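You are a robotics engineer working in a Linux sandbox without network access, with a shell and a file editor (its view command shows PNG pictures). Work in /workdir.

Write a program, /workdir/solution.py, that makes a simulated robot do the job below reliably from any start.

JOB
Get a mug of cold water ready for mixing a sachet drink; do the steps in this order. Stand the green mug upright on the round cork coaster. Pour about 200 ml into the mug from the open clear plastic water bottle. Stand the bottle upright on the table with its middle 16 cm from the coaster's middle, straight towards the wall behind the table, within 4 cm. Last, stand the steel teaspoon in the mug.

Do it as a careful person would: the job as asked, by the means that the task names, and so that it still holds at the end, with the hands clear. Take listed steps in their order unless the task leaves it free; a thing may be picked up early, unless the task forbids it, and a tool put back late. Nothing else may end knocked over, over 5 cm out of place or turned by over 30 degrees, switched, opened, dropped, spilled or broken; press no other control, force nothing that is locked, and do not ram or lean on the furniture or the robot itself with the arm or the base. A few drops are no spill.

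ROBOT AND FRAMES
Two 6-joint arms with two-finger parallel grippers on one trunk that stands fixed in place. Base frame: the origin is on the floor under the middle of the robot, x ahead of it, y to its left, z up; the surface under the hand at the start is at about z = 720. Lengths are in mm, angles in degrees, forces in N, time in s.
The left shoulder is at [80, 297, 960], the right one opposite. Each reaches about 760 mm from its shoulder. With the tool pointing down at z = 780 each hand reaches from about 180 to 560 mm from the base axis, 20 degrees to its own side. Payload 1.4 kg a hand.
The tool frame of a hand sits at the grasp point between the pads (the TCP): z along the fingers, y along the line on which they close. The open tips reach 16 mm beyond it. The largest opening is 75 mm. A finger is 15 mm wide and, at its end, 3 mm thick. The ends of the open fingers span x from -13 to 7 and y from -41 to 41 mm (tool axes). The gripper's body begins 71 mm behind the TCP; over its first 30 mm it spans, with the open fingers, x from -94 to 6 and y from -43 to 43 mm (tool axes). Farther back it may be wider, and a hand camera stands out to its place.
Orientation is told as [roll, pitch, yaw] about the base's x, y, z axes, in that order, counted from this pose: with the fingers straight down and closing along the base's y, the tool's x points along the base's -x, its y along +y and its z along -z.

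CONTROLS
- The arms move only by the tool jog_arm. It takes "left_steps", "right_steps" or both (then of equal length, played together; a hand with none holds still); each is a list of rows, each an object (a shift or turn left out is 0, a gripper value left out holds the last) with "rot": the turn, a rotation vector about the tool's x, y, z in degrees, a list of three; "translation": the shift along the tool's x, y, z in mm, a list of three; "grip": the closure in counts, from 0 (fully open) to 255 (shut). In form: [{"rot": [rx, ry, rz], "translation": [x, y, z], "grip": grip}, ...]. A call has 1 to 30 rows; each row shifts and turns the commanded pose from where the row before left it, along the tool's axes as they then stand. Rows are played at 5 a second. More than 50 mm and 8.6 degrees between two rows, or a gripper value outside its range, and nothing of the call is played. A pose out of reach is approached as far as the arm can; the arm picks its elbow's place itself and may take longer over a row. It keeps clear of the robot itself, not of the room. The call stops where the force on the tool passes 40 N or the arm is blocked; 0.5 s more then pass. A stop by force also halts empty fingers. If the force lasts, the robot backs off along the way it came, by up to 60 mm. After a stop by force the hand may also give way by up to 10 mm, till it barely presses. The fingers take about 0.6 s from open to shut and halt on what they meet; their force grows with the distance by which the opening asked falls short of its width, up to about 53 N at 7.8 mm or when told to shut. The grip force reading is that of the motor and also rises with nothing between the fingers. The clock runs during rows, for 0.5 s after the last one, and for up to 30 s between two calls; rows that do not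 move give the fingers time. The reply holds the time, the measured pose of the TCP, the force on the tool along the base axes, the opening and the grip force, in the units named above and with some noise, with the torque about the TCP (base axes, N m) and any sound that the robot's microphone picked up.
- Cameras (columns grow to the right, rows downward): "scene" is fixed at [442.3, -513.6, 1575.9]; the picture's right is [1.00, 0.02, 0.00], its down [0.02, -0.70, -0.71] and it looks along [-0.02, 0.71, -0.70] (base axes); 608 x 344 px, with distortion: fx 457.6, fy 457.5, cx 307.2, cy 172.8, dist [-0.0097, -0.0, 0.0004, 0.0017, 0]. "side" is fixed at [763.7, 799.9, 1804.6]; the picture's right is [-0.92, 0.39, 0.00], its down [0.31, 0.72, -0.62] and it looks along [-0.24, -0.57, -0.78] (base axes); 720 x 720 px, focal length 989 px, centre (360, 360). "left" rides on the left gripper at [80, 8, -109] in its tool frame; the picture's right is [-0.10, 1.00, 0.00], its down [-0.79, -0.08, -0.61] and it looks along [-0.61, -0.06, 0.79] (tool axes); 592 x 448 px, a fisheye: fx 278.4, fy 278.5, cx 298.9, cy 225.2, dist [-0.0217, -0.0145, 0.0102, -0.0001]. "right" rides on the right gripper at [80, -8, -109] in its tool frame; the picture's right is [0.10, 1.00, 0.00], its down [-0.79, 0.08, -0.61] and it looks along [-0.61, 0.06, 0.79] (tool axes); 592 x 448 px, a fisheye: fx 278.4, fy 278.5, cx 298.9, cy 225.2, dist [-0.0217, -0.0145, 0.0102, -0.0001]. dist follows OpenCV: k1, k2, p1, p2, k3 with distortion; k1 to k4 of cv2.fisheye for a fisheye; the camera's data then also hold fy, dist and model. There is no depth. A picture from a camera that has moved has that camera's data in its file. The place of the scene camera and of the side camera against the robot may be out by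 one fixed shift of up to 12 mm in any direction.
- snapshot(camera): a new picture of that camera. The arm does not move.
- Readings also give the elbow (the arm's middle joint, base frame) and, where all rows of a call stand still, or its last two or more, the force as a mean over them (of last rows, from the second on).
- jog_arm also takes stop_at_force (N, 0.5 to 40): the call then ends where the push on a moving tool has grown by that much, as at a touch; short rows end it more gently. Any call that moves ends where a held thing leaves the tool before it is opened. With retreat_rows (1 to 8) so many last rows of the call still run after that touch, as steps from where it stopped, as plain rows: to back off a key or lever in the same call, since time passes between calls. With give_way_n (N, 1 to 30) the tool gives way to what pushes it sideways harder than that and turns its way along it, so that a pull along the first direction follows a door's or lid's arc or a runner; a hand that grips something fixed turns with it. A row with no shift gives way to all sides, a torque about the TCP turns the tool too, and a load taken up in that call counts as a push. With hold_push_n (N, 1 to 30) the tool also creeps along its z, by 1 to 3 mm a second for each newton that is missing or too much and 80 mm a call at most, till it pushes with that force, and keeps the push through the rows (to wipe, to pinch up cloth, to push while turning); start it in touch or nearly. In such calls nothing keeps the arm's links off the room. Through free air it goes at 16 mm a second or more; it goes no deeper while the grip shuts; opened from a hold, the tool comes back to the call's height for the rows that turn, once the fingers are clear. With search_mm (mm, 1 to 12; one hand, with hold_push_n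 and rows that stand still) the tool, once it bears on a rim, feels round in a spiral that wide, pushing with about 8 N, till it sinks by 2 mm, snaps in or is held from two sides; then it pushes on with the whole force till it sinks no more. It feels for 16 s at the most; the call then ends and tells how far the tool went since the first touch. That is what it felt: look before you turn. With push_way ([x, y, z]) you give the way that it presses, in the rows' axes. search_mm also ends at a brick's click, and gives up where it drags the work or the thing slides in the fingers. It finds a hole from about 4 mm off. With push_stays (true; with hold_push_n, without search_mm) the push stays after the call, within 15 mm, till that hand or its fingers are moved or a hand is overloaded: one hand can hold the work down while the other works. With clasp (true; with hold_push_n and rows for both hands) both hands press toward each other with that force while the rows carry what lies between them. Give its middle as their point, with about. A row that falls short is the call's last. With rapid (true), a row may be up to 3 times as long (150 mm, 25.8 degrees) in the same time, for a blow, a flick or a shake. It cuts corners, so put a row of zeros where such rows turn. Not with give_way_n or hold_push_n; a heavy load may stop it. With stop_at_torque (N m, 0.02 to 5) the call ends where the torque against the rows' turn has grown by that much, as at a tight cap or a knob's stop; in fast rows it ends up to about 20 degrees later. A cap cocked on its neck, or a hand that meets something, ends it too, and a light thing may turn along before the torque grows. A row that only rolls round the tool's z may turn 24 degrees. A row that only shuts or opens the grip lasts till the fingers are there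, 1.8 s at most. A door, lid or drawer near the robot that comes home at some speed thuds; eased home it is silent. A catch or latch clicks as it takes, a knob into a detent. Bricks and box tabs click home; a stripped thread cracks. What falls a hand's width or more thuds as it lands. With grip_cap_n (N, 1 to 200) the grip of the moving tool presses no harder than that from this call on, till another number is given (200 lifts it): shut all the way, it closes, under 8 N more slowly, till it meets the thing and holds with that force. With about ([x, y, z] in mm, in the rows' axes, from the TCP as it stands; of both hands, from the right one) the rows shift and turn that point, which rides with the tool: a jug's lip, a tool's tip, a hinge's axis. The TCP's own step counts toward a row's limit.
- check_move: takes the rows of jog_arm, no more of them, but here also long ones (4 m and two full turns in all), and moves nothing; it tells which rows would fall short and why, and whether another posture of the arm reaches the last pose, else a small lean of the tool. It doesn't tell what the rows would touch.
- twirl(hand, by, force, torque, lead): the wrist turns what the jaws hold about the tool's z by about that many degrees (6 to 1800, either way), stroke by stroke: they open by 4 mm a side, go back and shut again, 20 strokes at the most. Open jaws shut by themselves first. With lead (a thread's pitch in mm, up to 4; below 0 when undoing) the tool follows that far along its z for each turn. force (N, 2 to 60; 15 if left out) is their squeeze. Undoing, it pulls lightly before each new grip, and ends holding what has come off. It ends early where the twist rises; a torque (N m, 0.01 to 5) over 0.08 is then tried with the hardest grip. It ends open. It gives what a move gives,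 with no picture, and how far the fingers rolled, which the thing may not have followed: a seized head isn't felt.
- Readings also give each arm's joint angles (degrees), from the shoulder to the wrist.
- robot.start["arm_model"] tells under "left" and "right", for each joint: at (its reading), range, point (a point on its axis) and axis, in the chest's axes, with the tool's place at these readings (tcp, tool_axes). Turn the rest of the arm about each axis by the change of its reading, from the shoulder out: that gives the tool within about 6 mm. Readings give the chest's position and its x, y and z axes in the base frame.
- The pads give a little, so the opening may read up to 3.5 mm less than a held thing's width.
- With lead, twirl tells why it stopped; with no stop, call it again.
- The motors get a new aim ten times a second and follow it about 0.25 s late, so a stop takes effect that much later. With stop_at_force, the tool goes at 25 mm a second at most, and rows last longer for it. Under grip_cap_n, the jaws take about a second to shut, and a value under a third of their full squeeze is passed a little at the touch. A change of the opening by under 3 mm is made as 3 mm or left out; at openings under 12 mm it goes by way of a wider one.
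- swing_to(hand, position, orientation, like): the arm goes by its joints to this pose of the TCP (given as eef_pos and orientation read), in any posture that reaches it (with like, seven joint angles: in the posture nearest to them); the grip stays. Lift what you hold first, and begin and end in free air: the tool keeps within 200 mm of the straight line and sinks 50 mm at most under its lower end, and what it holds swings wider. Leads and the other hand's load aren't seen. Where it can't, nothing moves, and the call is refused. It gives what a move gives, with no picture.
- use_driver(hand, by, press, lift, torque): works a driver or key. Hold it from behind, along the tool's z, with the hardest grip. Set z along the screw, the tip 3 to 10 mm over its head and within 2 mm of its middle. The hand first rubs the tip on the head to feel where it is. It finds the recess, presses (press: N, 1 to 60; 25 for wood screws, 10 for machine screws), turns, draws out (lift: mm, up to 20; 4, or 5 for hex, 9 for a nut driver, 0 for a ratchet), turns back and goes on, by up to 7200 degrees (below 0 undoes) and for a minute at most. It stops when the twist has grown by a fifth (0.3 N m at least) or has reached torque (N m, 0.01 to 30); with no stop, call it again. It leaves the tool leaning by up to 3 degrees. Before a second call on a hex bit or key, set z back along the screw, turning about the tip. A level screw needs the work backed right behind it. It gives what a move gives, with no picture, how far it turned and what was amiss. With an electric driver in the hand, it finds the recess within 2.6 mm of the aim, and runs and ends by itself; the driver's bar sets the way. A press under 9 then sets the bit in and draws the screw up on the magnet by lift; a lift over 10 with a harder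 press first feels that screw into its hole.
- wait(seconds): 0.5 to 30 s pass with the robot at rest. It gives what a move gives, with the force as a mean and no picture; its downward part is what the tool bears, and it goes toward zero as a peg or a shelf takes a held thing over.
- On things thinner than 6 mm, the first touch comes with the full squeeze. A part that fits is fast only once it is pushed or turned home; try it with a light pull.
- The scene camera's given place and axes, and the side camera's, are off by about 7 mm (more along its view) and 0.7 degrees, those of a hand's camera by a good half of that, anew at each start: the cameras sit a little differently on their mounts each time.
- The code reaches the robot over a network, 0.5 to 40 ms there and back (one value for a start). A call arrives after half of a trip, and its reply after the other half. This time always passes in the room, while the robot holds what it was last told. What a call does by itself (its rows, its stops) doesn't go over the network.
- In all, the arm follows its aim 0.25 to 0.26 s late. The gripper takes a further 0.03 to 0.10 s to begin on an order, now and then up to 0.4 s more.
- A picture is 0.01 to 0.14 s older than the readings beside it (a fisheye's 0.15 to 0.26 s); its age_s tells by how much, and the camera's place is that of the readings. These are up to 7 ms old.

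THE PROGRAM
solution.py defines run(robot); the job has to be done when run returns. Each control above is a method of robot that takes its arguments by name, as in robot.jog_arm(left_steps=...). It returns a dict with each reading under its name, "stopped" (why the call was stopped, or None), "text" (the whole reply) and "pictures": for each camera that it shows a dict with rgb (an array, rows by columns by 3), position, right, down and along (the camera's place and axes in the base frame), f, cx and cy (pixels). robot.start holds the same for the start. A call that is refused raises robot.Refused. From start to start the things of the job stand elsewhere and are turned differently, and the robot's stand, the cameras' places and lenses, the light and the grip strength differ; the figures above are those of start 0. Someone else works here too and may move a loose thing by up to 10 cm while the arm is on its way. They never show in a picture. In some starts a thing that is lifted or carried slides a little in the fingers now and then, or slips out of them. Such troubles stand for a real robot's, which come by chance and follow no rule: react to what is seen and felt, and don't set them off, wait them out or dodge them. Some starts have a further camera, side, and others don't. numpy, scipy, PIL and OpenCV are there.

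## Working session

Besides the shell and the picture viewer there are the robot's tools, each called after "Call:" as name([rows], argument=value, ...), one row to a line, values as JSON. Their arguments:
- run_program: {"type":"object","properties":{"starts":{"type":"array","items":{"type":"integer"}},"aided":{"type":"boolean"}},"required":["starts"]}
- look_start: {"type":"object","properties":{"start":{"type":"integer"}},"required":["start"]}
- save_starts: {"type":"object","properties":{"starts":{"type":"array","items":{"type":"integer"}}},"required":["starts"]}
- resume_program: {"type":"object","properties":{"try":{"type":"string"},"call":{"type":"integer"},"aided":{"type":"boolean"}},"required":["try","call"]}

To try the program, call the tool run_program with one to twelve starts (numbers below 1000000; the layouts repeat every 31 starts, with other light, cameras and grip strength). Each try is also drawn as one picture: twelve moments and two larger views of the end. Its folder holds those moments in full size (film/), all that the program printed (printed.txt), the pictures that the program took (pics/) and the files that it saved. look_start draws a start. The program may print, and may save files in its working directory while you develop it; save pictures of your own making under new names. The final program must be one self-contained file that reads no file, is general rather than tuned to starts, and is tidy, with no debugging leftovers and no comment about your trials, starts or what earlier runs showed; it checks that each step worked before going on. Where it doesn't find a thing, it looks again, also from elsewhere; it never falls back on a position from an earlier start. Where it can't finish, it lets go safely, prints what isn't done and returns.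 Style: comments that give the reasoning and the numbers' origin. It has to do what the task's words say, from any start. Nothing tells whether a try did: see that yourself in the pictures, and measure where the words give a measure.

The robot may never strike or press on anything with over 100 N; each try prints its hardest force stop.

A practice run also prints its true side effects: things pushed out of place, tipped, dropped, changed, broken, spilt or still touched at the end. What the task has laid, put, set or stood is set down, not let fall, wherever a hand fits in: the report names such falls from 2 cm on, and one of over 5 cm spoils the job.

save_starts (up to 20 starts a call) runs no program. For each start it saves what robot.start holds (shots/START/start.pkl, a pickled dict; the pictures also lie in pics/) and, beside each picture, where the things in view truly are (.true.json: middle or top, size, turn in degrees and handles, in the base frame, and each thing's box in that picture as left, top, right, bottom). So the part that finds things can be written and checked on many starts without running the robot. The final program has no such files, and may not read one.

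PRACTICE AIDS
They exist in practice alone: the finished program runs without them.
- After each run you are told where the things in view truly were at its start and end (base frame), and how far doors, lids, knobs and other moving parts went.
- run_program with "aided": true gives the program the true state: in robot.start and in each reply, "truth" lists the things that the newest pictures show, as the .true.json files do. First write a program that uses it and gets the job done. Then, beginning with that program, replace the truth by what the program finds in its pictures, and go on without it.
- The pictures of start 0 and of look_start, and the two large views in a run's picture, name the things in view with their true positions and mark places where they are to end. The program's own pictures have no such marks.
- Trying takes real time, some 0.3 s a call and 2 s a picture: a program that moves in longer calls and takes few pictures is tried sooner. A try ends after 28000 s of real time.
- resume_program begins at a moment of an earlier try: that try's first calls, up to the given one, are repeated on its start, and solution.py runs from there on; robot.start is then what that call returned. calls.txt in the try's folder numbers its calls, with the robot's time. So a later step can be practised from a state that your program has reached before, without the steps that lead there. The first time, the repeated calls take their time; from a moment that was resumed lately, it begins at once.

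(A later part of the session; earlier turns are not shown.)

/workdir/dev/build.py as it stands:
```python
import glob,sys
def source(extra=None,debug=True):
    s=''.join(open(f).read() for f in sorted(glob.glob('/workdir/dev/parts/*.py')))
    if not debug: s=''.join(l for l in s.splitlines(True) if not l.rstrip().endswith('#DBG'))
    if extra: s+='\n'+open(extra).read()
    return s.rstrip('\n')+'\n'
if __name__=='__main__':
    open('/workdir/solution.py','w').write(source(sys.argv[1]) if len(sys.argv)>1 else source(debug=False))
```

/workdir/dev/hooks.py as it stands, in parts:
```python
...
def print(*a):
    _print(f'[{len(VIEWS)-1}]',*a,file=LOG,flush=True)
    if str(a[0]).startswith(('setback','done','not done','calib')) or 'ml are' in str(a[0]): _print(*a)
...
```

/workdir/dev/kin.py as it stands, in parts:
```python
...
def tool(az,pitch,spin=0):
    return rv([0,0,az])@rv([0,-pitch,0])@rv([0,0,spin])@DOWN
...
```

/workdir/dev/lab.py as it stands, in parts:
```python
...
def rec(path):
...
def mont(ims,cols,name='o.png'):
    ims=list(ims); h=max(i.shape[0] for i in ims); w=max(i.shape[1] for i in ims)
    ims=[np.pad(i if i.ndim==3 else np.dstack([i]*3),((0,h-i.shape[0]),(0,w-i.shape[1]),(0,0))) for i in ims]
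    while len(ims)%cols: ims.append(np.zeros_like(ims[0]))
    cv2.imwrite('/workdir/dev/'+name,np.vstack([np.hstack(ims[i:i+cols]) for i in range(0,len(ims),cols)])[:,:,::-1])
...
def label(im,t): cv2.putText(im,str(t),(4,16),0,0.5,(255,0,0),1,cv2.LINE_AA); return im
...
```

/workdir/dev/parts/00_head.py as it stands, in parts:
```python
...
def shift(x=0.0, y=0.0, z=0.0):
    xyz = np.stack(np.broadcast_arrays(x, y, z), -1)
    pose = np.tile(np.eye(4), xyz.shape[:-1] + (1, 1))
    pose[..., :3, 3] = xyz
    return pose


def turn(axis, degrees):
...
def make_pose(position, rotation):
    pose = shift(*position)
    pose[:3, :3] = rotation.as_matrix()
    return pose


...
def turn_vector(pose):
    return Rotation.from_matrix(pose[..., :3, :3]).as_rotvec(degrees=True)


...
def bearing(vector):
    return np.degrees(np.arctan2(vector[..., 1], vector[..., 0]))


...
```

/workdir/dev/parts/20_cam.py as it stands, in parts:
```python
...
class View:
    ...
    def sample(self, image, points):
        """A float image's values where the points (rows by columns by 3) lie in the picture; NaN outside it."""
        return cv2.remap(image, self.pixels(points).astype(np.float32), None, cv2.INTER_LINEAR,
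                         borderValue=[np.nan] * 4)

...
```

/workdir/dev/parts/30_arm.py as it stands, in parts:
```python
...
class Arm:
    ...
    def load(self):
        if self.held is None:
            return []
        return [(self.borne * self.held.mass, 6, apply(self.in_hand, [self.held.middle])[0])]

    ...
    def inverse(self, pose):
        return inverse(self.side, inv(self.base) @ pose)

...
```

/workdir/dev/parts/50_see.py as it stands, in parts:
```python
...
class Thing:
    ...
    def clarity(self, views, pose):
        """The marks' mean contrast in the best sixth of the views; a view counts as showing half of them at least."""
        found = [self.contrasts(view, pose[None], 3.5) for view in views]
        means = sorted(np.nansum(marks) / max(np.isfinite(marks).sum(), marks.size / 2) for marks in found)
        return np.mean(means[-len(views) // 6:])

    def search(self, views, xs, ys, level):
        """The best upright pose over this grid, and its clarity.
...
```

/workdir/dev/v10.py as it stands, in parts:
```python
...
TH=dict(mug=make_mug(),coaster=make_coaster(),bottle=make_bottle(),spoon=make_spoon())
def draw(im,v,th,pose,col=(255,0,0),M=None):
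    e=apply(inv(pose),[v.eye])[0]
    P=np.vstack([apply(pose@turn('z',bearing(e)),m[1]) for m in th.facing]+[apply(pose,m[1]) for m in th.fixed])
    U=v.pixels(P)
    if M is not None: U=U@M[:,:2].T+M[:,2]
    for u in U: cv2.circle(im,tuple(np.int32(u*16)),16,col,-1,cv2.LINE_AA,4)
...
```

```bash
cd /workdir/dev; cat > a2.py <<'E'
import pickle,numpy as np,sys
from lab import *
D=pickle.load(open('/workdir/runs/017_start5/rec.pkl','rb'))
C=D['calls']; L=[l for l in D['log'] if l[0]=='jog_arm']
a=D['arms']['right']
# integrate the rows to get the robot's commanded pose
def rp(o): return make_pose(o['right_eef_pos'],Rotation.from_euler('xyz',o['right_orientation'],degrees=True))@DOWN
cmd=rp(D['start'])
for i,(c,l) in enumerate(zip(C,L)):
    if c['name']!='right': continue
    rows=l[1]['right_steps']; qs=[]
    for r in rows:
        cmd=cmd@make_pose(r.get('translation',[0,0,0]),Rotation.from_rotvec(r.get('rot',[0,0,0]),degrees=True)); qs.append(inverse(-1,cmd))
    o=l[2]; extra=[x for x in o['text'].split('\n') if not x.startswith(('left_','right_','clock','chest'))]
    if 22<=i<=33 or 41<=i<=44 or 60<=i<=72 or 96<=i<=101:
        m=inv(cmd)@rp(o)
        print(i,len(rows),o['clock'],'cmdq',qs[-1].round(1),'read',c['read'].round(1),'err',(rp(o)-cmd)[:3,3].round(1),turn_vector(m).round(1),'minelbow',np.nanmin(np.array(qs)[:,2]).round(1),'trim',c['trim'].round(1),extra)
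    if o['stopped']: cmd=rp(o)
E
python a2.py
```

```text
22 18 93.7 cmdq [-23.2  -1.7  97.3  74.2  64.5   5.7] read [-22.8  -2.2  97.9  73.6  65.2   6.3] err [-0.5  0.6 -1.4] [ 0.6 -0.4 -0. ] minelbow 97.3 trim [0. 0. 0. 0. 0. 0.] ["right joints allow a turn about the tool's z of: [120.0, -130.0]"]
23 8 96.9 cmdq [-30.2 -20.7 100.2  69.4  90.3  -0.3] read [-30.  -20.2 100.3  70.1  90.1   0.1] err [-0.4  2.6 -3.3] [-0.4  1.2  0.2] minelbow 98.2 trim [0. 0. 0. 0. 0. 0.] ["right joints allow a turn about the tool's z of: [130.0, -130.0]"]
24 21 132.7 cmdq [18.1 65.3 40.4 42.2 86.3 -1.2] read [17.9 63.6 39.7 42.1 86.6 -0.9] err [ 6.9 -0.7 21.4] [ 0.5 -2.5  0.4] minelbow 31.2 trim [0. 0. 0. 0. 0. 0.] ["right joints allow a turn about the tool's z of: [120.0, -120.0]"]
25 1 133.4 cmdq [18.1 66.1 40.6 42.5 86.3 -1.3] read [17.9 64.4 41.5 41.9 86.5 -0.9] err [ 2.8 -1.7 11.9] [ 0.4 -1.2  0.4] minelbow 40.6 trim [ 0.   0.8  0.2  0.3 -0.  -0.1] ["right joints allow a turn about the tool's z of: [120.0, -120.0]"]
26 1 134.1 cmdq [18.2 66.3 39.5 43.  86.3 -1.3] read [18.  65.9 39.4 43.1 86.6 -0.9] err [ 1.6 -2.2  4.4] [ 0.4 -0.4  0.5] minelbow 39.5 trim [ 0.1  1.  -0.9  0.8 -0.  -0.1] ["right joints allow a turn about the tool's z of: [120.0, -120.0]"]
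27 1 134.8 cmdq [18.1 65.5 39.9 42.6 86.2 -1.4] read [18.  65.5 40.8 42.  86.6 -0.9] err [-0.6 -2.  -3.8] [0.3 0.2 0.6] minelbow 39.9 trim [ 0.   0.2 -0.5  0.4 -0.1 -0.2] ["right joints allow a turn about the tool's z of: [120.0, -120.0]"]
28 1 135.6 cmdq [18.1 65.  39.3 43.  86.2 -1.4] read [18.  65.7 39.  43.3 86.5 -1.1] err [-0.6 -1.9 -5.5] [0.3 0.7 0.4] minelbow 39.3 trim [ 0.  -0.3 -1.1  0.8 -0.1 -0.2] ["right joints allow a turn about the tool's z of: [120.0, -120.0]"]
29 1 136.3 cmdq [18.1 64.3 40.  42.4 86.2 -1.3] read [18.  64.6 41.2 42.2 86.5 -1.2] err [-3.4 -2.7 -9.4] [0.2 1.2 0.3] minelbow 40.0 trim [-0.  -1.  -0.4  0.2 -0.1 -0.1] ["right joints allow a turn about the tool's z of: [120.0, -120.0]"]
30 1 138.6 cmdq [18.1 64.3 40.  42.4 86.2 -1.3] read [17.9 65.  39.8 42.8 86.2 -1.1] err [-1.2 -1.7 -5.3] [0.1 0.7 0.3] minelbow 40.0 trim [-0. -0. -0.  0. -0. -0.] ["right joints allow a turn about the tool's z of: [120.0, -120.0]"]
31 5 140.4 cmdq [17.9 66.5 28.2 53.2 85.9 -1.4] read [17.9 68.  27.3 54.9 86.3 -1.3] err [ -5.2  -2.8 -11.8] [0.2 2.2 0.2] minelbow 28.2 trim [-0. -0. -0.  0. -0. -0.] ["right joints allow a turn about the tool's z of: [120.0, -120.0]"]
32 1 141.3 cmdq [17.9 66.5 28.2 53.2 85.9 -1.4] read [18.  65.6 29.5 51.7 86.3 -1.3] err [3.  0.4 4.1] [ 0.3 -1.1  0. ] minelbow 28.2 trim [-0. -0. -0.  0. -0. -0.] ["right joints allow a turn about the tool's z of: [120.0, -120.0]"]
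33 19 146.3 cmdq [-30.2 -20.7 100.2  70.   89.7  -0.3] read [-30.  -20.5 103.5  68.7  90.3   0.3] err [ -1.9   1.  -16.9] [0.4 2.2 0.4] minelbow 26.2 trim [0. 0. 0. 0. 0. 0.] ["right joints allow a turn about the tool's z of: [130.0, -130.0]", 'stops so far: 1', 'stopped in row 19 (right hand): the arm was blocked; the commanded pose is now the measured one']
41 6 175.8 cmdq [-30.2 -20.7 100.3  69.4  90.3  -0.2] read [-30.  -20.7  98.5  69.5  90.1  -0.2] err [ 3.8 -0.1  9.8] [-0.3 -1.7 -0.1] minelbow 96.8 trim [0. 0. 0. 0. 0. 0.] ["right joints allow a turn about the tool's z of: [130.0, -130.0]", 'stops so far: 1']
42 23 183.8 cmdq [16.2 72.9 38.5 12.6 96.9  6.5] read [15.4 73.2 30.2 17.6 97.6  5.5] err [13.7 -8.6 42.8] [ 1.  -3.  -0.2] minelbow 31.8 trim [0. 0. 0. 0. 0. 0.] ["right joints allow a turn about the tool's z of: [110.0, -120.0]", 'stops so far: 2', 'stopped in row 23 (right hand): the arm was blocked; the commanded pose is now the measured one']
43 2 184.7 cmdq [15.5 74.  24.8 22.5 97.3  5.2] read [15.5 75.8 24.8 23.8 97.4  5.2] err [ -5.7  -2.7 -24.8] [ 0.5  2.9 -0.4] minelbow 24.8 trim [0. 0. 0. 0. 0. 0.] ["right joints allow a turn about the tool's z of: [110.0, -120.0]", 'stops so far: 2']
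44 22 189.7 cmdq [-30.3 -20.6 100.4  69.8  89.6  -0.4] read [-29.8 -20.  100.6  69.7  90.3   0. ] err [ 1.2 -0.4 -3.4] [0.5 0.7 0.1] minelbow 27.6 trim [0. 0. 0. 0. 0. 0.] ["right joints allow a turn about the tool's z of: [130.0, -130.0]", 'stops so far: 2']
60 1 232.4 cmdq [16.1 76.4 27.9 17.7 98.   7.3] read [16.1 76.5 27.1 18.7 97.5  7.2] err [-1.1  1.1  0.9] [-0.4  0.4 -0.2] minelbow 27.9 trim [-0.1 -1.8  0.4 -0.3  0.1  0.2] ["right joints allow a turn about the tool's z of: [110.0, -120.0]", 'stops so far: 2']
61 1 233.3 cmdq [16.1 77.1 28.5 17.1 98.1  7.2] read [16.1 77.5 28.2 17.7 97.8  7.2] err [-2.   0.5 -5. ] [-0.2  0.7 -0.2] minelbow 28.5 trim [-0.1 -1.1  1.1 -1.   0.3  0.1] ["right joints allow a turn about the tool's z of: [110.0, -120.0]", 'stops so far: 2']
62 6 235.0 cmdq [16.2 82.  29.9 10.1 98.   6.9] read [16.2 82.6 28.  12.6 98.   7.1] err [-2.4 -0.5 -0.3] [0.1 1.2 0. ] minelbow 29.9 trim [-0.1 -1.1  1.1 -1.   0.3  0.1] ["right joints allow a turn about the tool's z of: [110.0, -120.0]", 'stops so far: 2']
63 1 235.7 cmdq [16.2 81.9 30.9  9.3 97.8  6.9] read [16.3 81.3 31.5  9.5 98.   7.1] err [-1.5 -0.1  1.6] [0.2 0.3 0.2] minelbow 30.9 trim [-0.1 -1.2  2.1 -1.8  0.1  0. ] ["right joints allow a turn about the tool's z of: [110.0, -120.0]", 'stops so far: 2']
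64 1 236.5 cmdq [16.1 82.7 29.5 10.6 97.6  6.8] read [16.1 81.5 31.2  9.4 97.6  7. ] err [ 1.  -0.7  5.1] [-0.  -0.6  0.3] minelbow 29.5 trim [-0.2 -0.5  0.7 -0.5 -0.1 -0. ] ["right joints allow a turn about the tool's z of: [110.0, -120.0]", 'stops so far: 2']
65 1 237.2 cmdq [16.2 83.3 28.2 12.  97.7  6.8] read [16.2 84.5 26.3 14.  97.7  7. ] err [-2.5 -0.7 -5.2] [ 0.1  1.1 -0. ] minelbow 28.2 trim [-0.2  0.2 -0.5  0.8 -0.1 -0. ] ["right joints allow a turn about the tool's z of: [110.0, -120.0]", 'stops so far: 2']
66 1 237.9 cmdq [16.2 81.9 30.3 10.1 97.7  6.8] read [16.2 81.4 31.   9.6 97.7  7. ] err [0.2 0.1 1.9] [ 0.  -0.2  0.2] minelbow 30.3 trim [-0.2 -1.3  1.5 -1.  -0.1 -0. ] ["right joints allow a turn about the tool's z of: [110.0, -120.0]", 'stops so far: 2']
67 1 238.6 cmdq [16.2 82.6 29.2 11.4 97.7  6.9] read [16.2 82.1 29.9 10.6 97.6  7. ] err [1.5 0.2 3.8] [-0.1 -0.6  0.2] minelbow 29.2 trim [-0.2 -0.6  0.5  0.3 -0.1 -0. ] ["right joints allow a turn about the tool's z of: [110.0, -120.0]", 'stops so far: 2']
68 1 240.6 cmdq [16.2 82.6 29.2 11.4 97.7  6.9] read [16.2 82.1 29.9 10.6 97.7  7. ] err [1.4 0.1 3.4] [-0.1 -0.6  0.2] minelbow 29.2 trim [-0. -0.  0.  0. -0. -0.] ["right joints allow a turn about the tool's z of: [110.0, -120.0]", 'stops so far: 2']
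69 6 242.4 cmdq [16.3 76.3 28.7 16.8 97.7  6.8] read [16.3 77.4 27.5 16.8 97.6  7. ] err [ 1.6  0.1 -3.6] [ 0.1 -0.2  0.2] minelbow 28.7 trim [-0. -0.  0.  0. -0. -0.] ["right joints allow a turn about the tool's z of: [110.0, -120.0]", 'stops so far: 2']
70 1 243.3 cmdq [16.3 76.3 28.7 16.8 97.7  6.8] read [16.3 76.4 30.  15.9 97.6  6.9] err [-1.1 -0.9 -8.5] [0.1 0.5 0.1] minelbow 28.7 trim [-0. -0.  0.  0. -0. -0.] ["right joints allow a turn about the tool's z of: [110.0, -120.0]", 'stops so far: 2']
71 2 244.2 cmdq [16.4 75.1 26.6 19.8 97.6  6.7] read [16.3 77.1 25.2 20.6 97.6  6.7] err [ -1.3  -2.3 -16.2] [ 0.3  1.4 -0.1] minelbow 26.6 trim [-0. -0.  0.  0. -0. -0.] ["right joints allow a turn about the tool's z of: [110.0, -120.0]", 'stops so far: 2']
72 22 249.7 cmdq [-30.3 -20.6 100.4  69.8  89.6  -0.4] read [-29.6 -20.1 101.5  69.6  90.7   0.1] err [-0.1  0.2 -8.1] [ 0.7  1.4 -0. ] minelbow 28.0 trim [0. 0. 0. 0. 0. 0.] ["right joints allow a turn about the tool's z of: [130.0, -130.0]", 'stops so far: 3', 'stopped in row 22 (right hand): the arm was blocked; the commanded pose is now the measured one']
96 1 299.5 cmdq [16.2 81.4 33.9  9.1 96.   7.1] read [15.9 81.6 30.4 10.6 96.4  6.3] err [ 8.9 -2.5 19.4] [ 0.4 -1.9 -0.4] minelbow 33.9 trim [ 0.3 -0.7  3.3 -1.1 -0.4  0.9] ["right joints allow a turn about the tool's z of: [110.0, -120.0]", 'stops so far: 3']
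97 1 300.3 cmdq [16.2 81.1 34.8  8.9 95.9  7. ] read [16.  81.5 31.2 10.6 96.4  6.3] err [ 8.3 -2.6 17.8] [ 0.5 -1.6 -0.5] minelbow 34.8 trim [ 0.4 -1.   4.2 -1.4 -0.5  0.9] ["right joints allow a turn about the tool's z of: [110.0, -120.0]", 'stops so far: 3']
98 1 302.4 cmdq [16.2 81.1 34.8  8.9 95.9  7. ] read [16.  81.5 31.2 10.6 96.4  6.3] err [ 8.2 -2.6 17.7] [ 0.5 -1.6 -0.5] minelbow 34.8 trim [ 0. -0.  0. -0. -0.  0.] ["right joints allow a turn about the tool's z of: [110.0, -120.0]", 'stops so far: 3']
99 6 304.1 cmdq [15.9 76.5 28.3 17.8 96.5  6.2] read [15.8 80.9 19.7 23.2 96.6  5.5] err [ 0.5 -1.7 -5.2] [ 0.3  1.2 -0.8] minelbow 28.3 trim [ 0. -0.  0. -0. -0.  0.] ["right joints allow a turn about the tool's z of: [110.0, -120.0]", 'stops so far: 3']
100 1 305.0 cmdq [15.9 76.5 28.3 17.8 96.5  6.2] read [15.8 78.3 21.1 20.8 96.6  5.4] err [ 7.9  0.5 22.3] [-0.1 -2.2 -0.4] minelbow 28.3 trim [ 0. -0.  0. -0. -0.  0.] ["right joints allow a turn about the tool's z of: [110.0, -120.0]", 'stops so far: 3']
101 22 310.6 cmdq [-30.3 -20.6 100.2  69.9  89.7  -0.3] read [-30.  -21.  101.3  66.9  90.1   0.1] err [ 7.9 -4.   0.7] [ 0.2 -2.4  0.1] minelbow 22.8 trim [0. 0. 0. 0. 0. 0.] ["right joints allow a turn about the tool's z of: [130.0, -130.0]", 'stops so far: 4', 'stopped in row 22 (right hand): the arm was blocked; the commanded pose is now the measured one']
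```

```bash
cd /workdir/dev; sed -i 's/if 22<=i<=33 or 41<=i<=44 or 60<=i<=72 or 96<=i<=101/if 84<=i<=98 or 50<=i<=60/; s/,extra)/,o["right_contact_force"])/' a2.py; python a2.py; ls ../runs/017_start5/film; python - <<'E'
import cv2,glob,numpy as np
fs=sorted(glob.glob('../runs/017_start5/film/*'))
im=cv2.imread([f for f in fs if '302' in f or '06' in f.split('/')[-1][:3]][0]); print(im.shape)
b=cv2.imread(sorted(glob.glob('../runs/017_start5/pics/*_right.png'))[0])
import pickle
D=pickle.load(open('../runs/017_start5/rec.pkl','rb'))
ims=[cv2.resize(im,(1184,int(im.shape[0]*1184/im.shape[1])))]+[np.hstack([D['views'][i]['pic']['rgb'][:,:,::-1] for i in (43,44)])]
cv2.imwrite('o.png',np.vstack(ims))
E
```

```text
50 17 212.2 cmdq [ 49.2  15.9  76.5  77.9 119.5  77.2] read [ 49.2  16.4  76.5  77.  118.8  76.4] err [ 1.4  3.9 -2.5] [-0.5  0.5 -0.4] minelbow 59.8 trim [0. 0. 0. 0. 0. 0.] [1.8, 2.5, 1.6]
51 11 216.0 cmdq [-23.3  -2.7  98.3  73.4  64.4   5.6] read [-23.   -2.2  97.7  73.   65.3   6.2] err [ 3.6 -2.2 -0.8] [ 0.8 -0.5  0.2] minelbow 78.4 trim [0. 0. 0. 0. 0. 0.] [3.5, -2.0, 1.3]
52 6 218.8 cmdq [-30.3 -20.6 100.4  69.2  90.2  -0.4] read [-29.9 -20.  100.1  70.1  90.2   0. ] err [-0.7  2.7 -3. ] [-0.3  1.4  0.1] minelbow 98.5 trim [0. 0. 0. 0. 0. 0.] [0.5, 0.7, -2.6]
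53 23 225.8 cmdq [16.3 72.6 39.3 12.  96.8  6.5] read [16.1 72.3 39.1 12.5 97.   6.5] err [ 0.9 -3.1  4.1] [ 0.4 -0.1  0.2] minelbow 33.4 trim [0. 0. 0. 0. 0. 0.] [10.6, 3.2, -0.1]
54 1 226.5 cmdq [16.3 72.3 39.3 12.  97.   6.6] read [16.2 72.6 38.5 12.9 97.2  6.6] err [-0.2 -1.7 -0.4] [ 0.3  0.4 -0.1] minelbow 39.3 trim [ 0.  -0.3 -0.1 -0.1  0.1  0.2] [1.1, 0.6, 0.7]
55 1 227.3 cmdq [16.2 71.8 39.6 11.6 96.9  6.7] read [16.2 72.3 39.2 12.1 97.2  6.8] err [-1.  -1.5 -4.2] [ 0.4  0.5 -0.1] minelbow 39.6 trim [-0.  -0.7  0.3 -0.4  0.1  0.3] [6.3, 1.1, 0.0]
56 1 228.0 cmdq [16.2 71.6 39.5 11.8 96.9  6.7] read [16.2 72.4 39.  12.3 97.2  6.8] err [-1.4 -1.  -7.9] [ 0.3  0.7 -0.1] minelbow 39.5 trim [-0.1 -1.   0.1 -0.2  0.1  0.2] [2.5, -0.2, -1.4]
57 1 228.7 cmdq [16.1 71.3 39.5 11.9 96.9  6.6] read [16.1 72.6 38.6 12.6 97.   6.7] err [ -1.8  -0.9 -11.6] [ 0.3  1.2 -0.1] minelbow 39.5 trim [-0.2 -1.3  0.1 -0.2  0.   0.2] [5.4, 1.9, -1.8]
58 1 229.4 cmdq [16.1 70.8 39.7 11.7 97.   6.7] read [16.1 71.6 40.2 11.8 97.1  6.8] err [ -3.3  -1.  -13.4] [ 0.2  1.3 -0. ] minelbow 39.7 trim [-0.1 -1.8  0.4 -0.3  0.1  0.2] [4.3, 1.0, -1.8]
59 1 231.7 cmdq [16.1 70.8 39.7 11.7 97.   6.7] read [16.2 71.8 39.5 12.1 97.1  6.8] err [ -2.5  -0.5 -11.9] [ 0.2  1.2 -0.1] minelbow 39.7 trim [-0.1 -1.8  0.4 -0.3  0.1  0.2] [0.0, -0.3, -0.7]
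60 1 232.4 cmdq [16.1 76.4 27.9 17.7 98.   7.3] read [16.1 76.5 27.1 18.7 97.5  7.2] err [-1.1  1.1  0.9] [-0.4  0.4 -0.2] minelbow 27.9 trim [-0.1 -1.8  0.4 -0.3  0.1  0.2] [-0.5, 0.6, 1.1]
84 1 287.6 cmdq [16.6 72.4 41.2 11.4 97.   7.8] read [16.1 72.2 38.4 12.6 97.   6.7] err [ 8.1 -4.8 18.8] [ 0.3 -1.8 -0.6] minelbow 41.2 trim [ 0.4 -0.4  2.4 -1.   0.   1.3] [-5.0, -2.7, 0.2]
85 1 289.9 cmdq [16.6 72.4 41.2 11.4 97.   7.8] read [16.2 71.9 39.3 12.3 97.1  6.8] err [ 6.6 -4.8 16.9] [ 0.3 -1.5 -0.6] minelbow 41.2 trim [ 0.4 -0.4  2.4 -1.   0.   1.3] [-5.2, -0.5, 0.8]
86 1 290.6 cmdq [16.1 76.8 31.6 16.2 95.9  7.2] read [15.9 78.4 26.6 19.8 96.5  6.8] err [ 2.6 -3.   7.9] [ 0.8  0.  -0.4] minelbow 31.6 trim [ 0.4 -0.4  2.4 -1.   0.   1.3] [-0.4, 0.3, 0.5]
87 1 291.3 cmdq [16.  75.3 33.7 14.2 95.6  6.8] read [15.9 76.5 29.8 16.1 96.4  6.3] err [ 4.9 -2.7  8.4] [ 0.8 -0.8 -0.4] minelbow 33.7 trim [ 0.3 -1.9  4.4 -3.  -0.2  0.9] [14.2, 4.6, -2.0]
88 1 292.1 cmdq [16.  75.1 34.1 14.5 95.5  6.7] read [15.9 75.2 32.7 15.2 96.2  6.1] err [ 3.  -3.   6.8] [ 0.8 -0.7 -0.5] minelbow 34.1 trim [ 0.3 -2.   4.8 -2.7 -0.4  0.8] [-9.2, -2.7, -1.0]
89 1 292.8 cmdq [15.9 75.9 32.4 15.5 95.4  6.8] read [15.8 77.5 28.8 18.  95.8  6.1] err [ 1.2 -2.7  0.1] [ 0.5  0.5 -0.7] minelbow 32.4 trim [ 0.2 -1.3  3.2 -1.7 -0.4  0.8] [-3.5, -0.5, -0.1]
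90 1 293.5 cmdq [16.  75.  33.5 14.5 95.7  6.8] read [15.8 76.1 30.1 16.7 95.8  6.1] err [ 2.7 -2.2  5.9] [ 0.3 -0.2 -0.7] minelbow 33.5 trim [ 0.3 -2.1  4.3 -2.7 -0.2  0.9] [-12.0, -2.9, -0.1]
91 1 294.2 cmdq [16.  75.1 33.7 14.4 95.9  6.9] read [15.8 75.8 30.2 16.4 95.8  6.1] err [ 4.1 -1.4 11.2] [ 0.  -0.7 -0.7] minelbow 33.7 trim [ 0.3 -2.   4.5 -2.8  0.   1. ] [-3.8, -0.7, 0.5]
92 7 296.2 cmdq [16.1 80.1 35.1  7.4 96.5  7.1] read [15.9 80.1 31.7  9.3 96.3  6.2] err [ 7.3 -1.3 19.1] [-0.2 -1.4 -0.7] minelbow 35.1 trim [ 0.3 -2.   4.5 -2.8  0.   1. ] [4.7, 0.4, 1.2]
93 1 296.9 cmdq [16.1 80.9 35.1  8.  96.5  7.2] read [15.9 80.8 32.5  9.2 96.5  6.3] err [ 7.3 -1.5 16.7] [ 0.1 -1.5 -0.6] minelbow 35.1 trim [ 0.3 -1.2  4.5 -2.2 -0.   1. ] [-8.2, -3.3, 1.7]
94 1 298.1 cmdq [16.2 81.2 34.5  8.8 96.3  7.1] read [15.9 82.6 30.  11.7 96.4  6.2] err [ 4.5 -3.   7. ] [ 0.3 -0.1 -0.8] minelbow 34.5 trim [ 0.3 -0.9  3.9 -1.5 -0.2  0.9] [-6.7, -1.7, 0.7]
95 1 298.8 cmdq [16.2 80.2 35.6  7.7 96.2  7.1] read [15.9 79.6 34.1  8.2 96.4  6.3] err [ 6.9 -2.7 16.7] [ 0.2 -1.6 -0.6] minelbow 35.6 trim [ 0.3 -1.9  5.  -2.5 -0.3  1. ] [-12.5, -3.5, 0.3]
96 1 299.5 cmdq [16.2 81.4 33.9  9.1 96.   7.1] read [15.9 81.6 30.4 10.6 96.4  6.3] err [ 8.9 -2.5 19.4] [ 0.4 -1.9 -0.4] minelbow 33.9 trim [ 0.3 -0.7  3.3 -1.1 -0.4  0.9] [0.1, -1.4, 1.1]
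97 1 300.3 cmdq [16.2 81.1 34.8  8.9 95.9  7. ] read [16.  81.5 31.2 10.6 96.4  6.3] err [ 8.3 -2.6 17.8] [ 0.5 -1.6 -0.5] minelbow 34.8 trim [ 0.4 -1.   4.2 -1.4 -0.5  0.9] [-0.4, -0.7, 1.1]
98 1 302.4 cmdq [16.2 81.1 34.8  8.9 95.9  7. ] read [16.  81.5 31.2 10.6 96.4  6.3] err [ 8.2 -2.6 17.7] [ 0.5 -1.6 -0.5] minelbow 34.8 trim [ 0. -0.  0. -0. -0.  0.] [0.4, 0.3, 1.1]
00_0s.png
01_23s.png
02_59s.png
03_90s.png
04_169s.png
05_219s.png
06_302s.png
07_374s.png
08_519s.png
09_640s.png
10_834s.png
11_881s.png
(400, 640, 3)
```

View /workdir/dev/o.png

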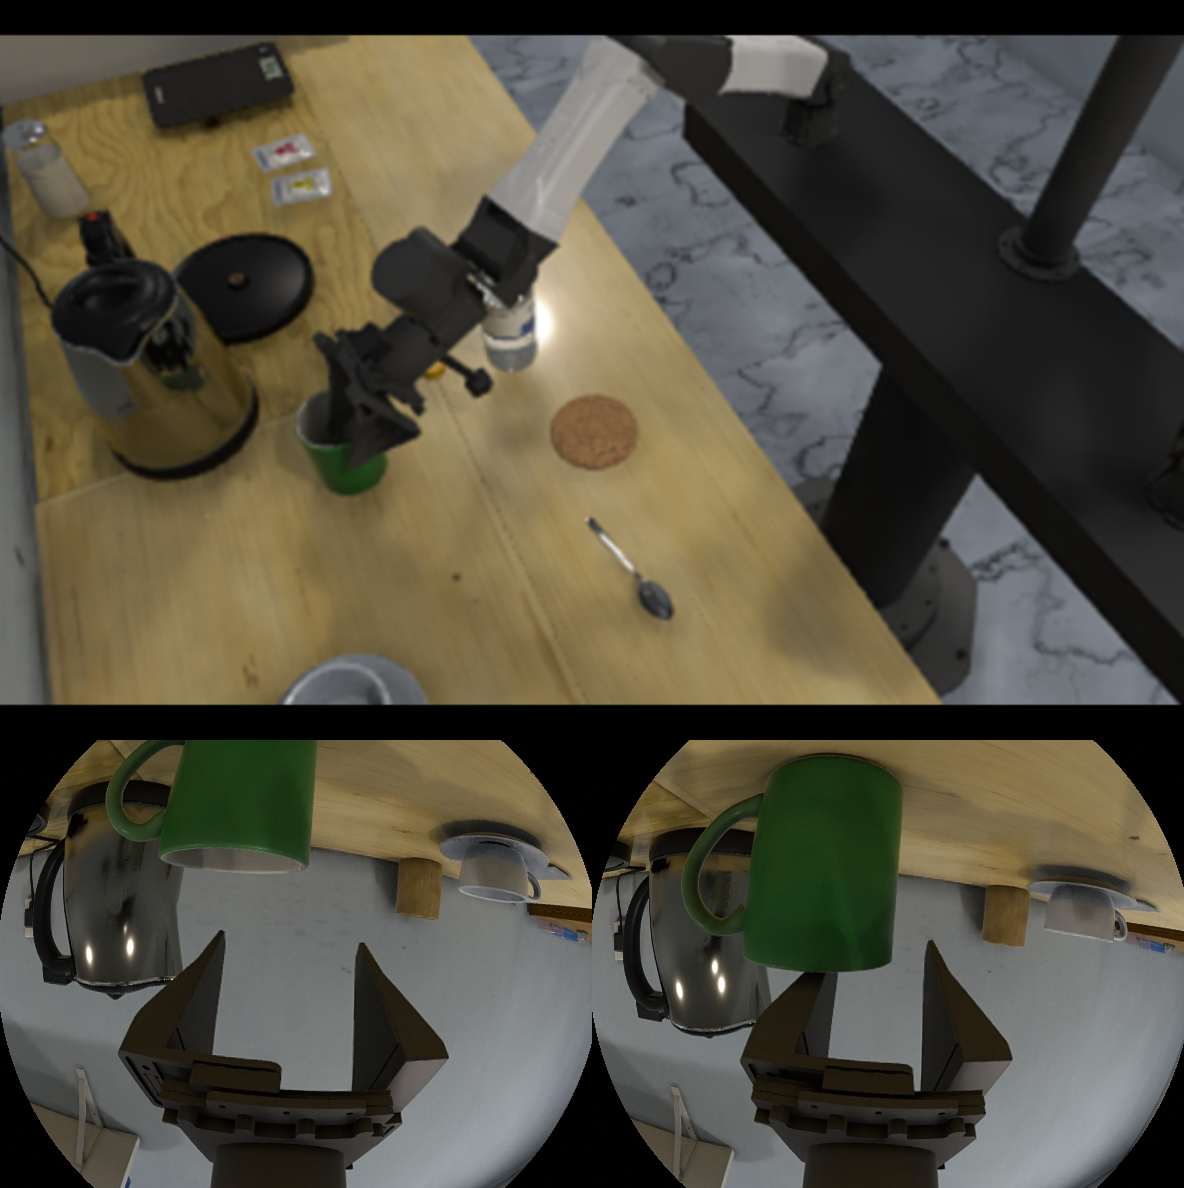

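```bash
cd /workdir/dev; cat v10.py | head -30; cat > a3.py <<'E'
from lab import *
from v10 import TH,draw
import gc
D,arms,V=rec('017_start5')
ims=[]
for i in (35,36,44,66):
    v=V[i]; th=TH['mug']; was=v.extra['things']['mug']; th.pose=was
    steps=np.arange(-130,131,5)
    p,c=th.search([v],was[0,3]+steps,was[1,3]+steps,720)
    im=cv2.resize(v.rgb,None,fx=1.4,fy=1.4); M=np.array([[1.4,0,0.2],[0,1.4,0.2]])
    draw(im,v,th,p,(255,0,0),M)
    t=shift(724.6,-154.6,720)@turn('z',bearing(p[:3,0])); draw(im,v,th,t,(0,0,255),M)
    print(i,p[:3,3],c,th.clarity([v],t),v.eye,v.tool[:3,3],v.tool[:3,2])
    ims.append(im[:440,100:700])
mont(ims,2)
E
python a3.py
```

```text
from lab import *
TH=dict(mug=make_mug(),coaster=make_coaster(),bottle=make_bottle(),spoon=make_spoon())
def draw(im,v,th,pose,col=(255,0,0),M=None):
    e=apply(inv(pose),[v.eye])[0]
    P=np.vstack([apply(pose@turn('z',bearing(e)),m[1]) for m in th.facing]+[apply(pose,m[1]) for m in th.fixed])
    U=v.pixels(P)
    if M is not None: U=U@M[:,:2].T+M[:,2]
    for u in U: cv2.circle(im,tuple(np.int32(u*16)),16,col,-1,cv2.LINE_AA,4)
def show(v,i='',more=(),mask=False):
    im=v.rgb.copy(); im=np.uint8((im*(190/np.percentile(im,97))).clip(0,255))
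    if mask:
        for c in cv2.findContours(np.isfinite(v.blind).astype(np.uint8),cv2.RETR_LIST,cv2.CHAIN_APPROX_NONE)[0]: line(im,c[:,0],(0,255,255))
    if v.extra.get('held'): draw(im,v,TH[v.extra['held']],v.tool@v.extra['in_hand'])
    o=v.extra.get('other')
    if o and o[0]: draw(im,v,TH[o[0]],o[1],(255,0,255))
    for n,p in v.extra.get('things',{}).items():
        if p is not None and n!=v.extra.get('held') and not(o and o[0]==n): draw(im,v,TH[n],p,(0,255,255))
    for n,p in more: draw(im,v,TH[n],p,(255,255,0))
    return label(im[::-1,::-1].copy(),f'{i} {v.tag} {v.arm.name} {v.clock:.0f}')
if __name__=='__main__':
    D,arms,V=rec(sys.argv[1]); idx=eval(sys.argv[2]) if len(sys.argv)>2 else range(22,len(V))
    mont([show(V[i],i) for i in idx if i<len(V)],3)
35 [ 730.74 -156.07  718.  ] 0.7745314205394072 0.6584688074448529 [ 582.21 -143.45  834.75] [ 719.83 -120.87  855.21] [ 0.87  0.12 -0.47]
36 [ 742.49 -152.37  715.  ] 0.7043101212074017 0.07829768569381149 [ 594.13 -139.43  787.44] [ 731.61 -118.24  810.22] [ 0.88  0.11 -0.46]
44 [ 739.63 -151.27  714.5 ] 0.708042345548931 0.08994218281337193 [ 591.47 -141.68  786.56] [ 728.69 -117.09  807.43] [ 0.87  0.13 -0.47]
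66 [ 746.74 -151.16  716.  ] 0.6944688495836759 0.13348657744271414 [ 594.76 -141.43  786.34] [ 732.13 -118.85  808.37] [ 0.88  0.12 -0.46]
```

View /workdir/dev/o.png

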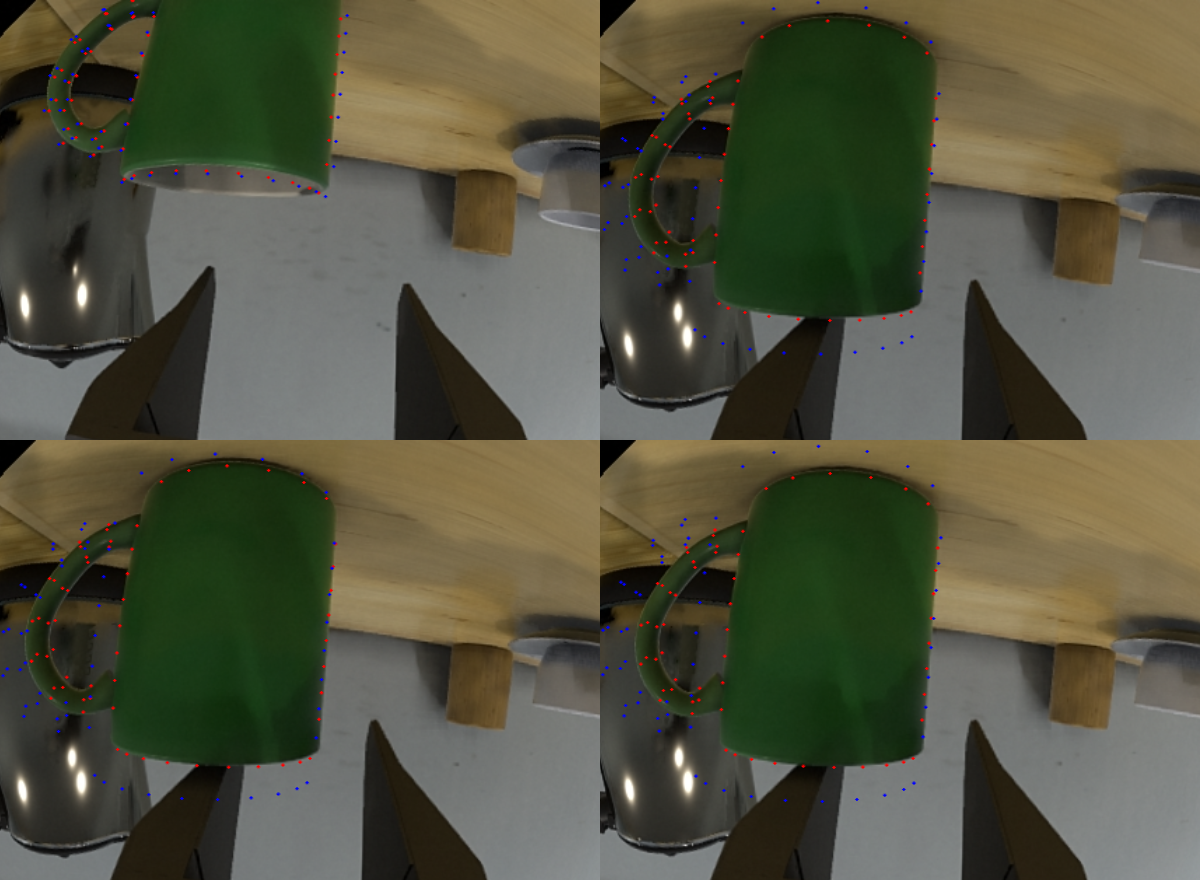

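```bash
cd /workdir/dev; cat > a4.py <<'E'
from lab import *
D,arms,V=rec('017_start5')
for i in (35,36,37,43,44,45,65,66): print(i,V[i].truth.get('mug'),V[i].extra['pic'].get('age_s'), V[i].extra['pic']['position'])
def top(v):
    P=np.stack(np.meshgrid(np.arange(600,900,0.6),np.arange(-300,100,0.6),[720.0],indexing='ij'),-1)[:,:,0]
    return np.uint8(np.nan_to_num(v.sample(v.rgb.astype(np.float32),P)*1.5).clip(0,255))
mont([label(top(V[i]),i) for i in (33,35,36,44)],2)
E
python a4.py
```

```text
35 {'name': 'mug', 'centre': [720.0, -173.0, 767.0], 'size': [116.0, 78.0, 95.0], 'yaw': -104.0, 'tilt': 0, 'foot_top_z': [720.0, 815.0], 'handles': [[707.0, -225.0, 775.0]]} 0.185 [ 598.8 -143.9  832.2]
36 {'name': 'mug', 'centre': [720.0, -173.0, 767.0], 'size': [116.0, 78.0, 95.0], 'yaw': -104.0, 'tilt': 0, 'foot_top_z': [720.0, 815.0], 'handles': [[707.0, -225.0, 775.0]]} 0.173 [ 612.3 -140.1  785.5]
37 {'name': 'mug', 'centre': [720.0, -173.0, 767.0], 'size': [116.0, 78.0, 95.0], 'yaw': -104.0, 'tilt': 0, 'foot_top_z': [720.0, 815.0], 'handles': [[707.0, -225.0, 775.0]]} 0.184 [ 395.8 -577.9 1066.1]
43 {'name': 'mug', 'centre': [720.0, -173.0, 767.0], 'size': [116.0, 78.0, 95.0], 'yaw': -104.0, 'tilt': 0, 'foot_top_z': [720.0, 815.0], 'handles': [[707.0, -225.0, 775.0]]} 0.169 [ 601.4 -143.2  835. ]
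44 {'name': 'mug', 'centre': [720.0, -173.0, 767.0], 'size': [116.0, 78.0, 95.0], 'yaw': -104.0, 'tilt': 0, 'foot_top_z': [720.0, 815.0], 'handles': [[707.0, -225.0, 775.0]]} 0.178 [ 609.8 -142.8  785. ]
45 {'name': 'mug', 'centre': [720.0, -173.0, 767.0], 'size': [116.0, 78.0, 95.0], 'yaw': -104.0, 'tilt': 0, 'foot_top_z': [720.0, 815.0], 'handles': [[707.0, -225.0, 775.0]]} 0.175 [ 206.2 -493.2 1097.8]
65 {'name': 'mug', 'centre': [720.0, -173.0, 767.0], 'size': [116.0, 78.0, 95.0], 'yaw': -104.0, 'tilt': 0, 'foot_top_z': [720.0, 815.0], 'handles': [[707.0, -225.0, 775.0]]} 0.189 [ 601.6 -143.4  831.8]
66 {'name': 'mug', 'centre': [720.0, -173.0, 767.0], 'size': [116.0, 78.0, 95.0], 'yaw': -104.0, 'tilt': 0, 'foot_top_z': [720.0, 815.0], 'handles': [[707.0, -225.0, 775.0]]} 0.162 [ 612.4 -142.3  783.3]
```

View /workdir/dev/o.png

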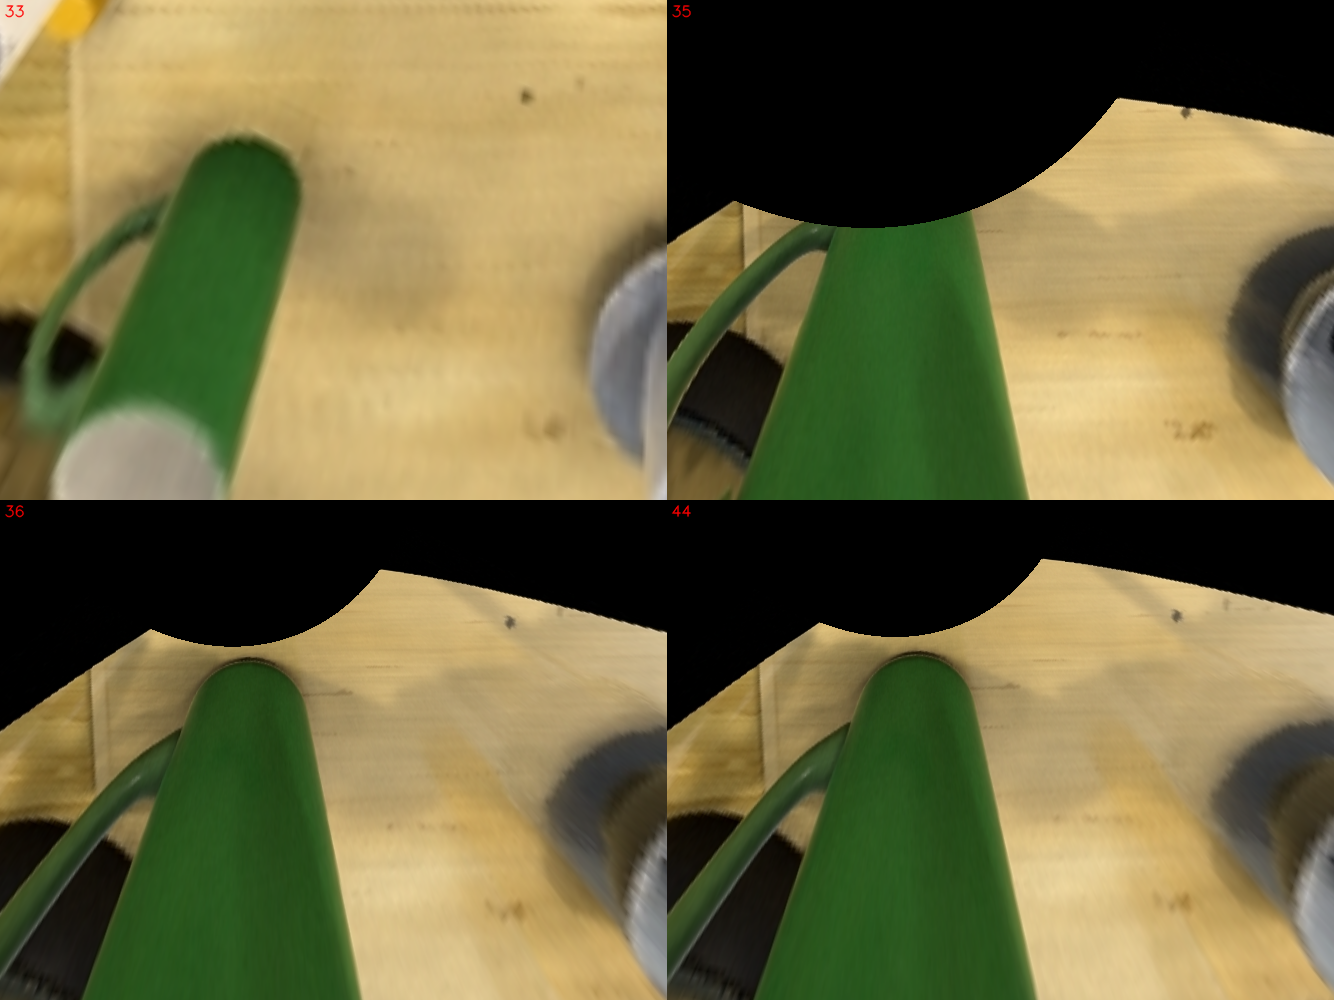

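```bash
cd /workdir; for r in runs/01[5-7]_start*; do echo $r; grep -A3 -E "^\[[0-9]+\] mug (left|right)" $r/log.txt | cut -c1-110 | head -10; done; ls runs/*/rec.pkl
```

```text
runs/015_start0
runs/015_start1
runs/015_start2
runs/015_start5
runs/016_start0
[21] mug left 51 1 [21. 55. 72. 16. 89. -2.] [-0.5 -0.3 -0.8]
[22]   spot mug l 1 [ 4.7  0.3 -4. ] 123 0.7
[23]   spot mug l 1 [ 0.2 -3.5  0. ] 122 0.75
[23]   at grasp [-0.6  0.4 -0. ] [-9.4  4.8  0.7]
runs/016_start1
[21] mug left 52 1 [15. 50. 76. 29. 87. -7.] [-0.1  0.4 -0.9]
[22]   spot mug l 1 [ 1.6 -2.  -1. ] -130 0.77
[23]   spot mug l 1 [-2.   0.7  0.5] -128 0.78
[23]   at grasp [-0.1 -0.3  0.6] [10.3 -2.5 -1.9]
runs/016_start2
[21] mug left 34 1 [28. 82. 33.  4. 82. -4.] [-0.7  0.5 -0.5]
[22]   spot mug l 1 [ 3.2 -0.2 -1.5] -77 0.45
[23]   spot mug l 1 [-0.3 -0.4  2. ] 148 0.54
[23]   at grasp [ 0.6  1.3 -0.2] [-4.8  2.7  0.8]
--
[39] mug right 51 1 [36. 60. 60. 22. 94.  5.] [-0.5 -0.4 -0.8]
[40]   spot mug r 1 [2.5 1.4 0. ] 168 0.75
[41]   spot mug r 1 [0.5 0.9 0. ] 166 0.83
[41]   at grasp [ 0.6 -0.2 -0. ] [ 2.1  1.4 -1.8]
runs/016_start5
[21] mug right 50 1 [19. 60. 69.  1. 93.  3.] [-0.3  0.7 -0.6]
[22]   spot mug r 1 [ 4.7  1.1 -3. ] -101 0.83
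[23]   spot mug r 1 [-1.3 -1.4 -0.5] -96 0.78
[23]   at grasp [-0.2 -1.2  0.1] [ 8.   2.2 -3.3]
runs/017_start0
[21] mug left 50 1 [ 23.  61.  60.  24. 104.  19.] [-0.3 -0.5 -0.8]
[22]   spot mug l 1 [ 3.5  1.9 -3. ] 122 0.66
[23]   spot mug l 1 [-0.5 -3.2  0. ] 121 0.76
[23]   at grasp [-0.2 -0.3 -0.7] [ 4.9 -2.8 -1.3]
runs/017_start12
[21] mug right 51 1 [13. 62. 55. 25. 84. -8.] [ 0.6  0.1 -0.8]
[22]   spot mug r 1 [ 8.8  0.9 -6.5] -40 0.63
[23]   spot mug r 1 [-0.8  0.4 -1.5] -40 0.64
[23]   at grasp [-1.1  0.1 -0.3] [-5.2 -0.4  1.8]
runs/017_start13
[21] mug left 26 1 [25. 81. 34.  4. 99.  5.] [-0.9  0.  -0.5]
[22]   spot mug l 1 [ 5.8 -1.  -3. ] 14 0.46
[23]   spot mug l 1 [ 0.3 -1.   0.5] 172 0.44
[23]   at grasp [ 0.5  0.1 -0.3] [ 5.7 -2.8 -0.8]
--
[36] mug left 48 1 [ 17.  59.  65.  19.  54. -38.] [-0.4  0.7 -0.6]
[37]   spot mug l 1 [ 0.3 -2.5 -3.5] 175 0.72
[38]   spot mug l 1 [1.6 1.4 2.5] 174 0.71
[38]   at grasp [1.1 0.6 0.1] [-5.5  0.2  0.2]
runs/017_start16
[21] mug left 39 1 [29. 71. 46. 14. 95.  4.] [-0.7 -0.3 -0.6]
[22]   spot mug l 1 [ 5.4 -0.4 -2.5] 134 0.78
[23]   spot mug l 1 [-1.3 -0.9 -1. ] 130 0.62
[23]   at grasp [ 1.1 -0.2  0.4] [ 5.2 -3.1 -2.2]
runs/017_start5
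[21] mug right 51 1 [18. 69. 47. 27. 87. -3.] [-0.3  0.5 -0.8]
[22]   spot mug r 1 [ 87.  -18.5  -0.5] -97 0.73
[22] setback: the mug has been moved
[22] == sort_out 137 46
--
[34] mug right 48 1 [16. 78. 41. -1. 98.  4.] [-0.3  0.8 -0.5]
[35]   spot mug r 1 [ 8.2  1.7 -2. ] -101 0.77
[36]   spot mug r 1 [11.7  3.7 -3. ] -101 0.7
[36] setback: the mug has been moved
--
runs/017_start7
[21] mug left 52 1 [ 8. 50. 76. 29. 90.  1.] [ 0.4 -0.1 -0.9]
[22]   spot mug l 1 [ 2.8 -0.6 -3. ] -48 0.52
[23]   spot mug l 1 [ 0.4  1.5 -0.5] 57 0.53
[23]   at grasp [-0.6 -0.7 -0. ] [-1.4 -0.3 -0.3]
runs/006_start1/rec.pkl
runs/007_start3/rec.pkl
runs/008_start1/rec.pkl
runs/008_start10/rec.pkl
runs/008_start17/rec.pkl
runs/008_start4/rec.pkl
runs/009_start1/rec.pkl
runs/010_start1/rec.pkl
runs/011_start3/rec.pkl
runs/012_start3/rec.pkl
runs/013_start0/rec.pkl
runs/013_start3/rec.pkl
runs/014_start0/rec.pkl
runs/014_start3/rec.pkl
runs/015_start0/rec.pkl
runs/015_start1/rec.pkl
runs/015_start2/rec.pkl
runs/015_start5/rec.pkl
runs/016_start0/rec.pkl
runs/016_start1/rec.pkl
runs/016_start2/rec.pkl
runs/016_start5/rec.pkl
runs/017_start0/rec.pkl
runs/017_start12/rec.pkl
runs/017_start13/rec.pkl
runs/017_start5/rec.pkl
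runs/017_start7/rec.pkl
```

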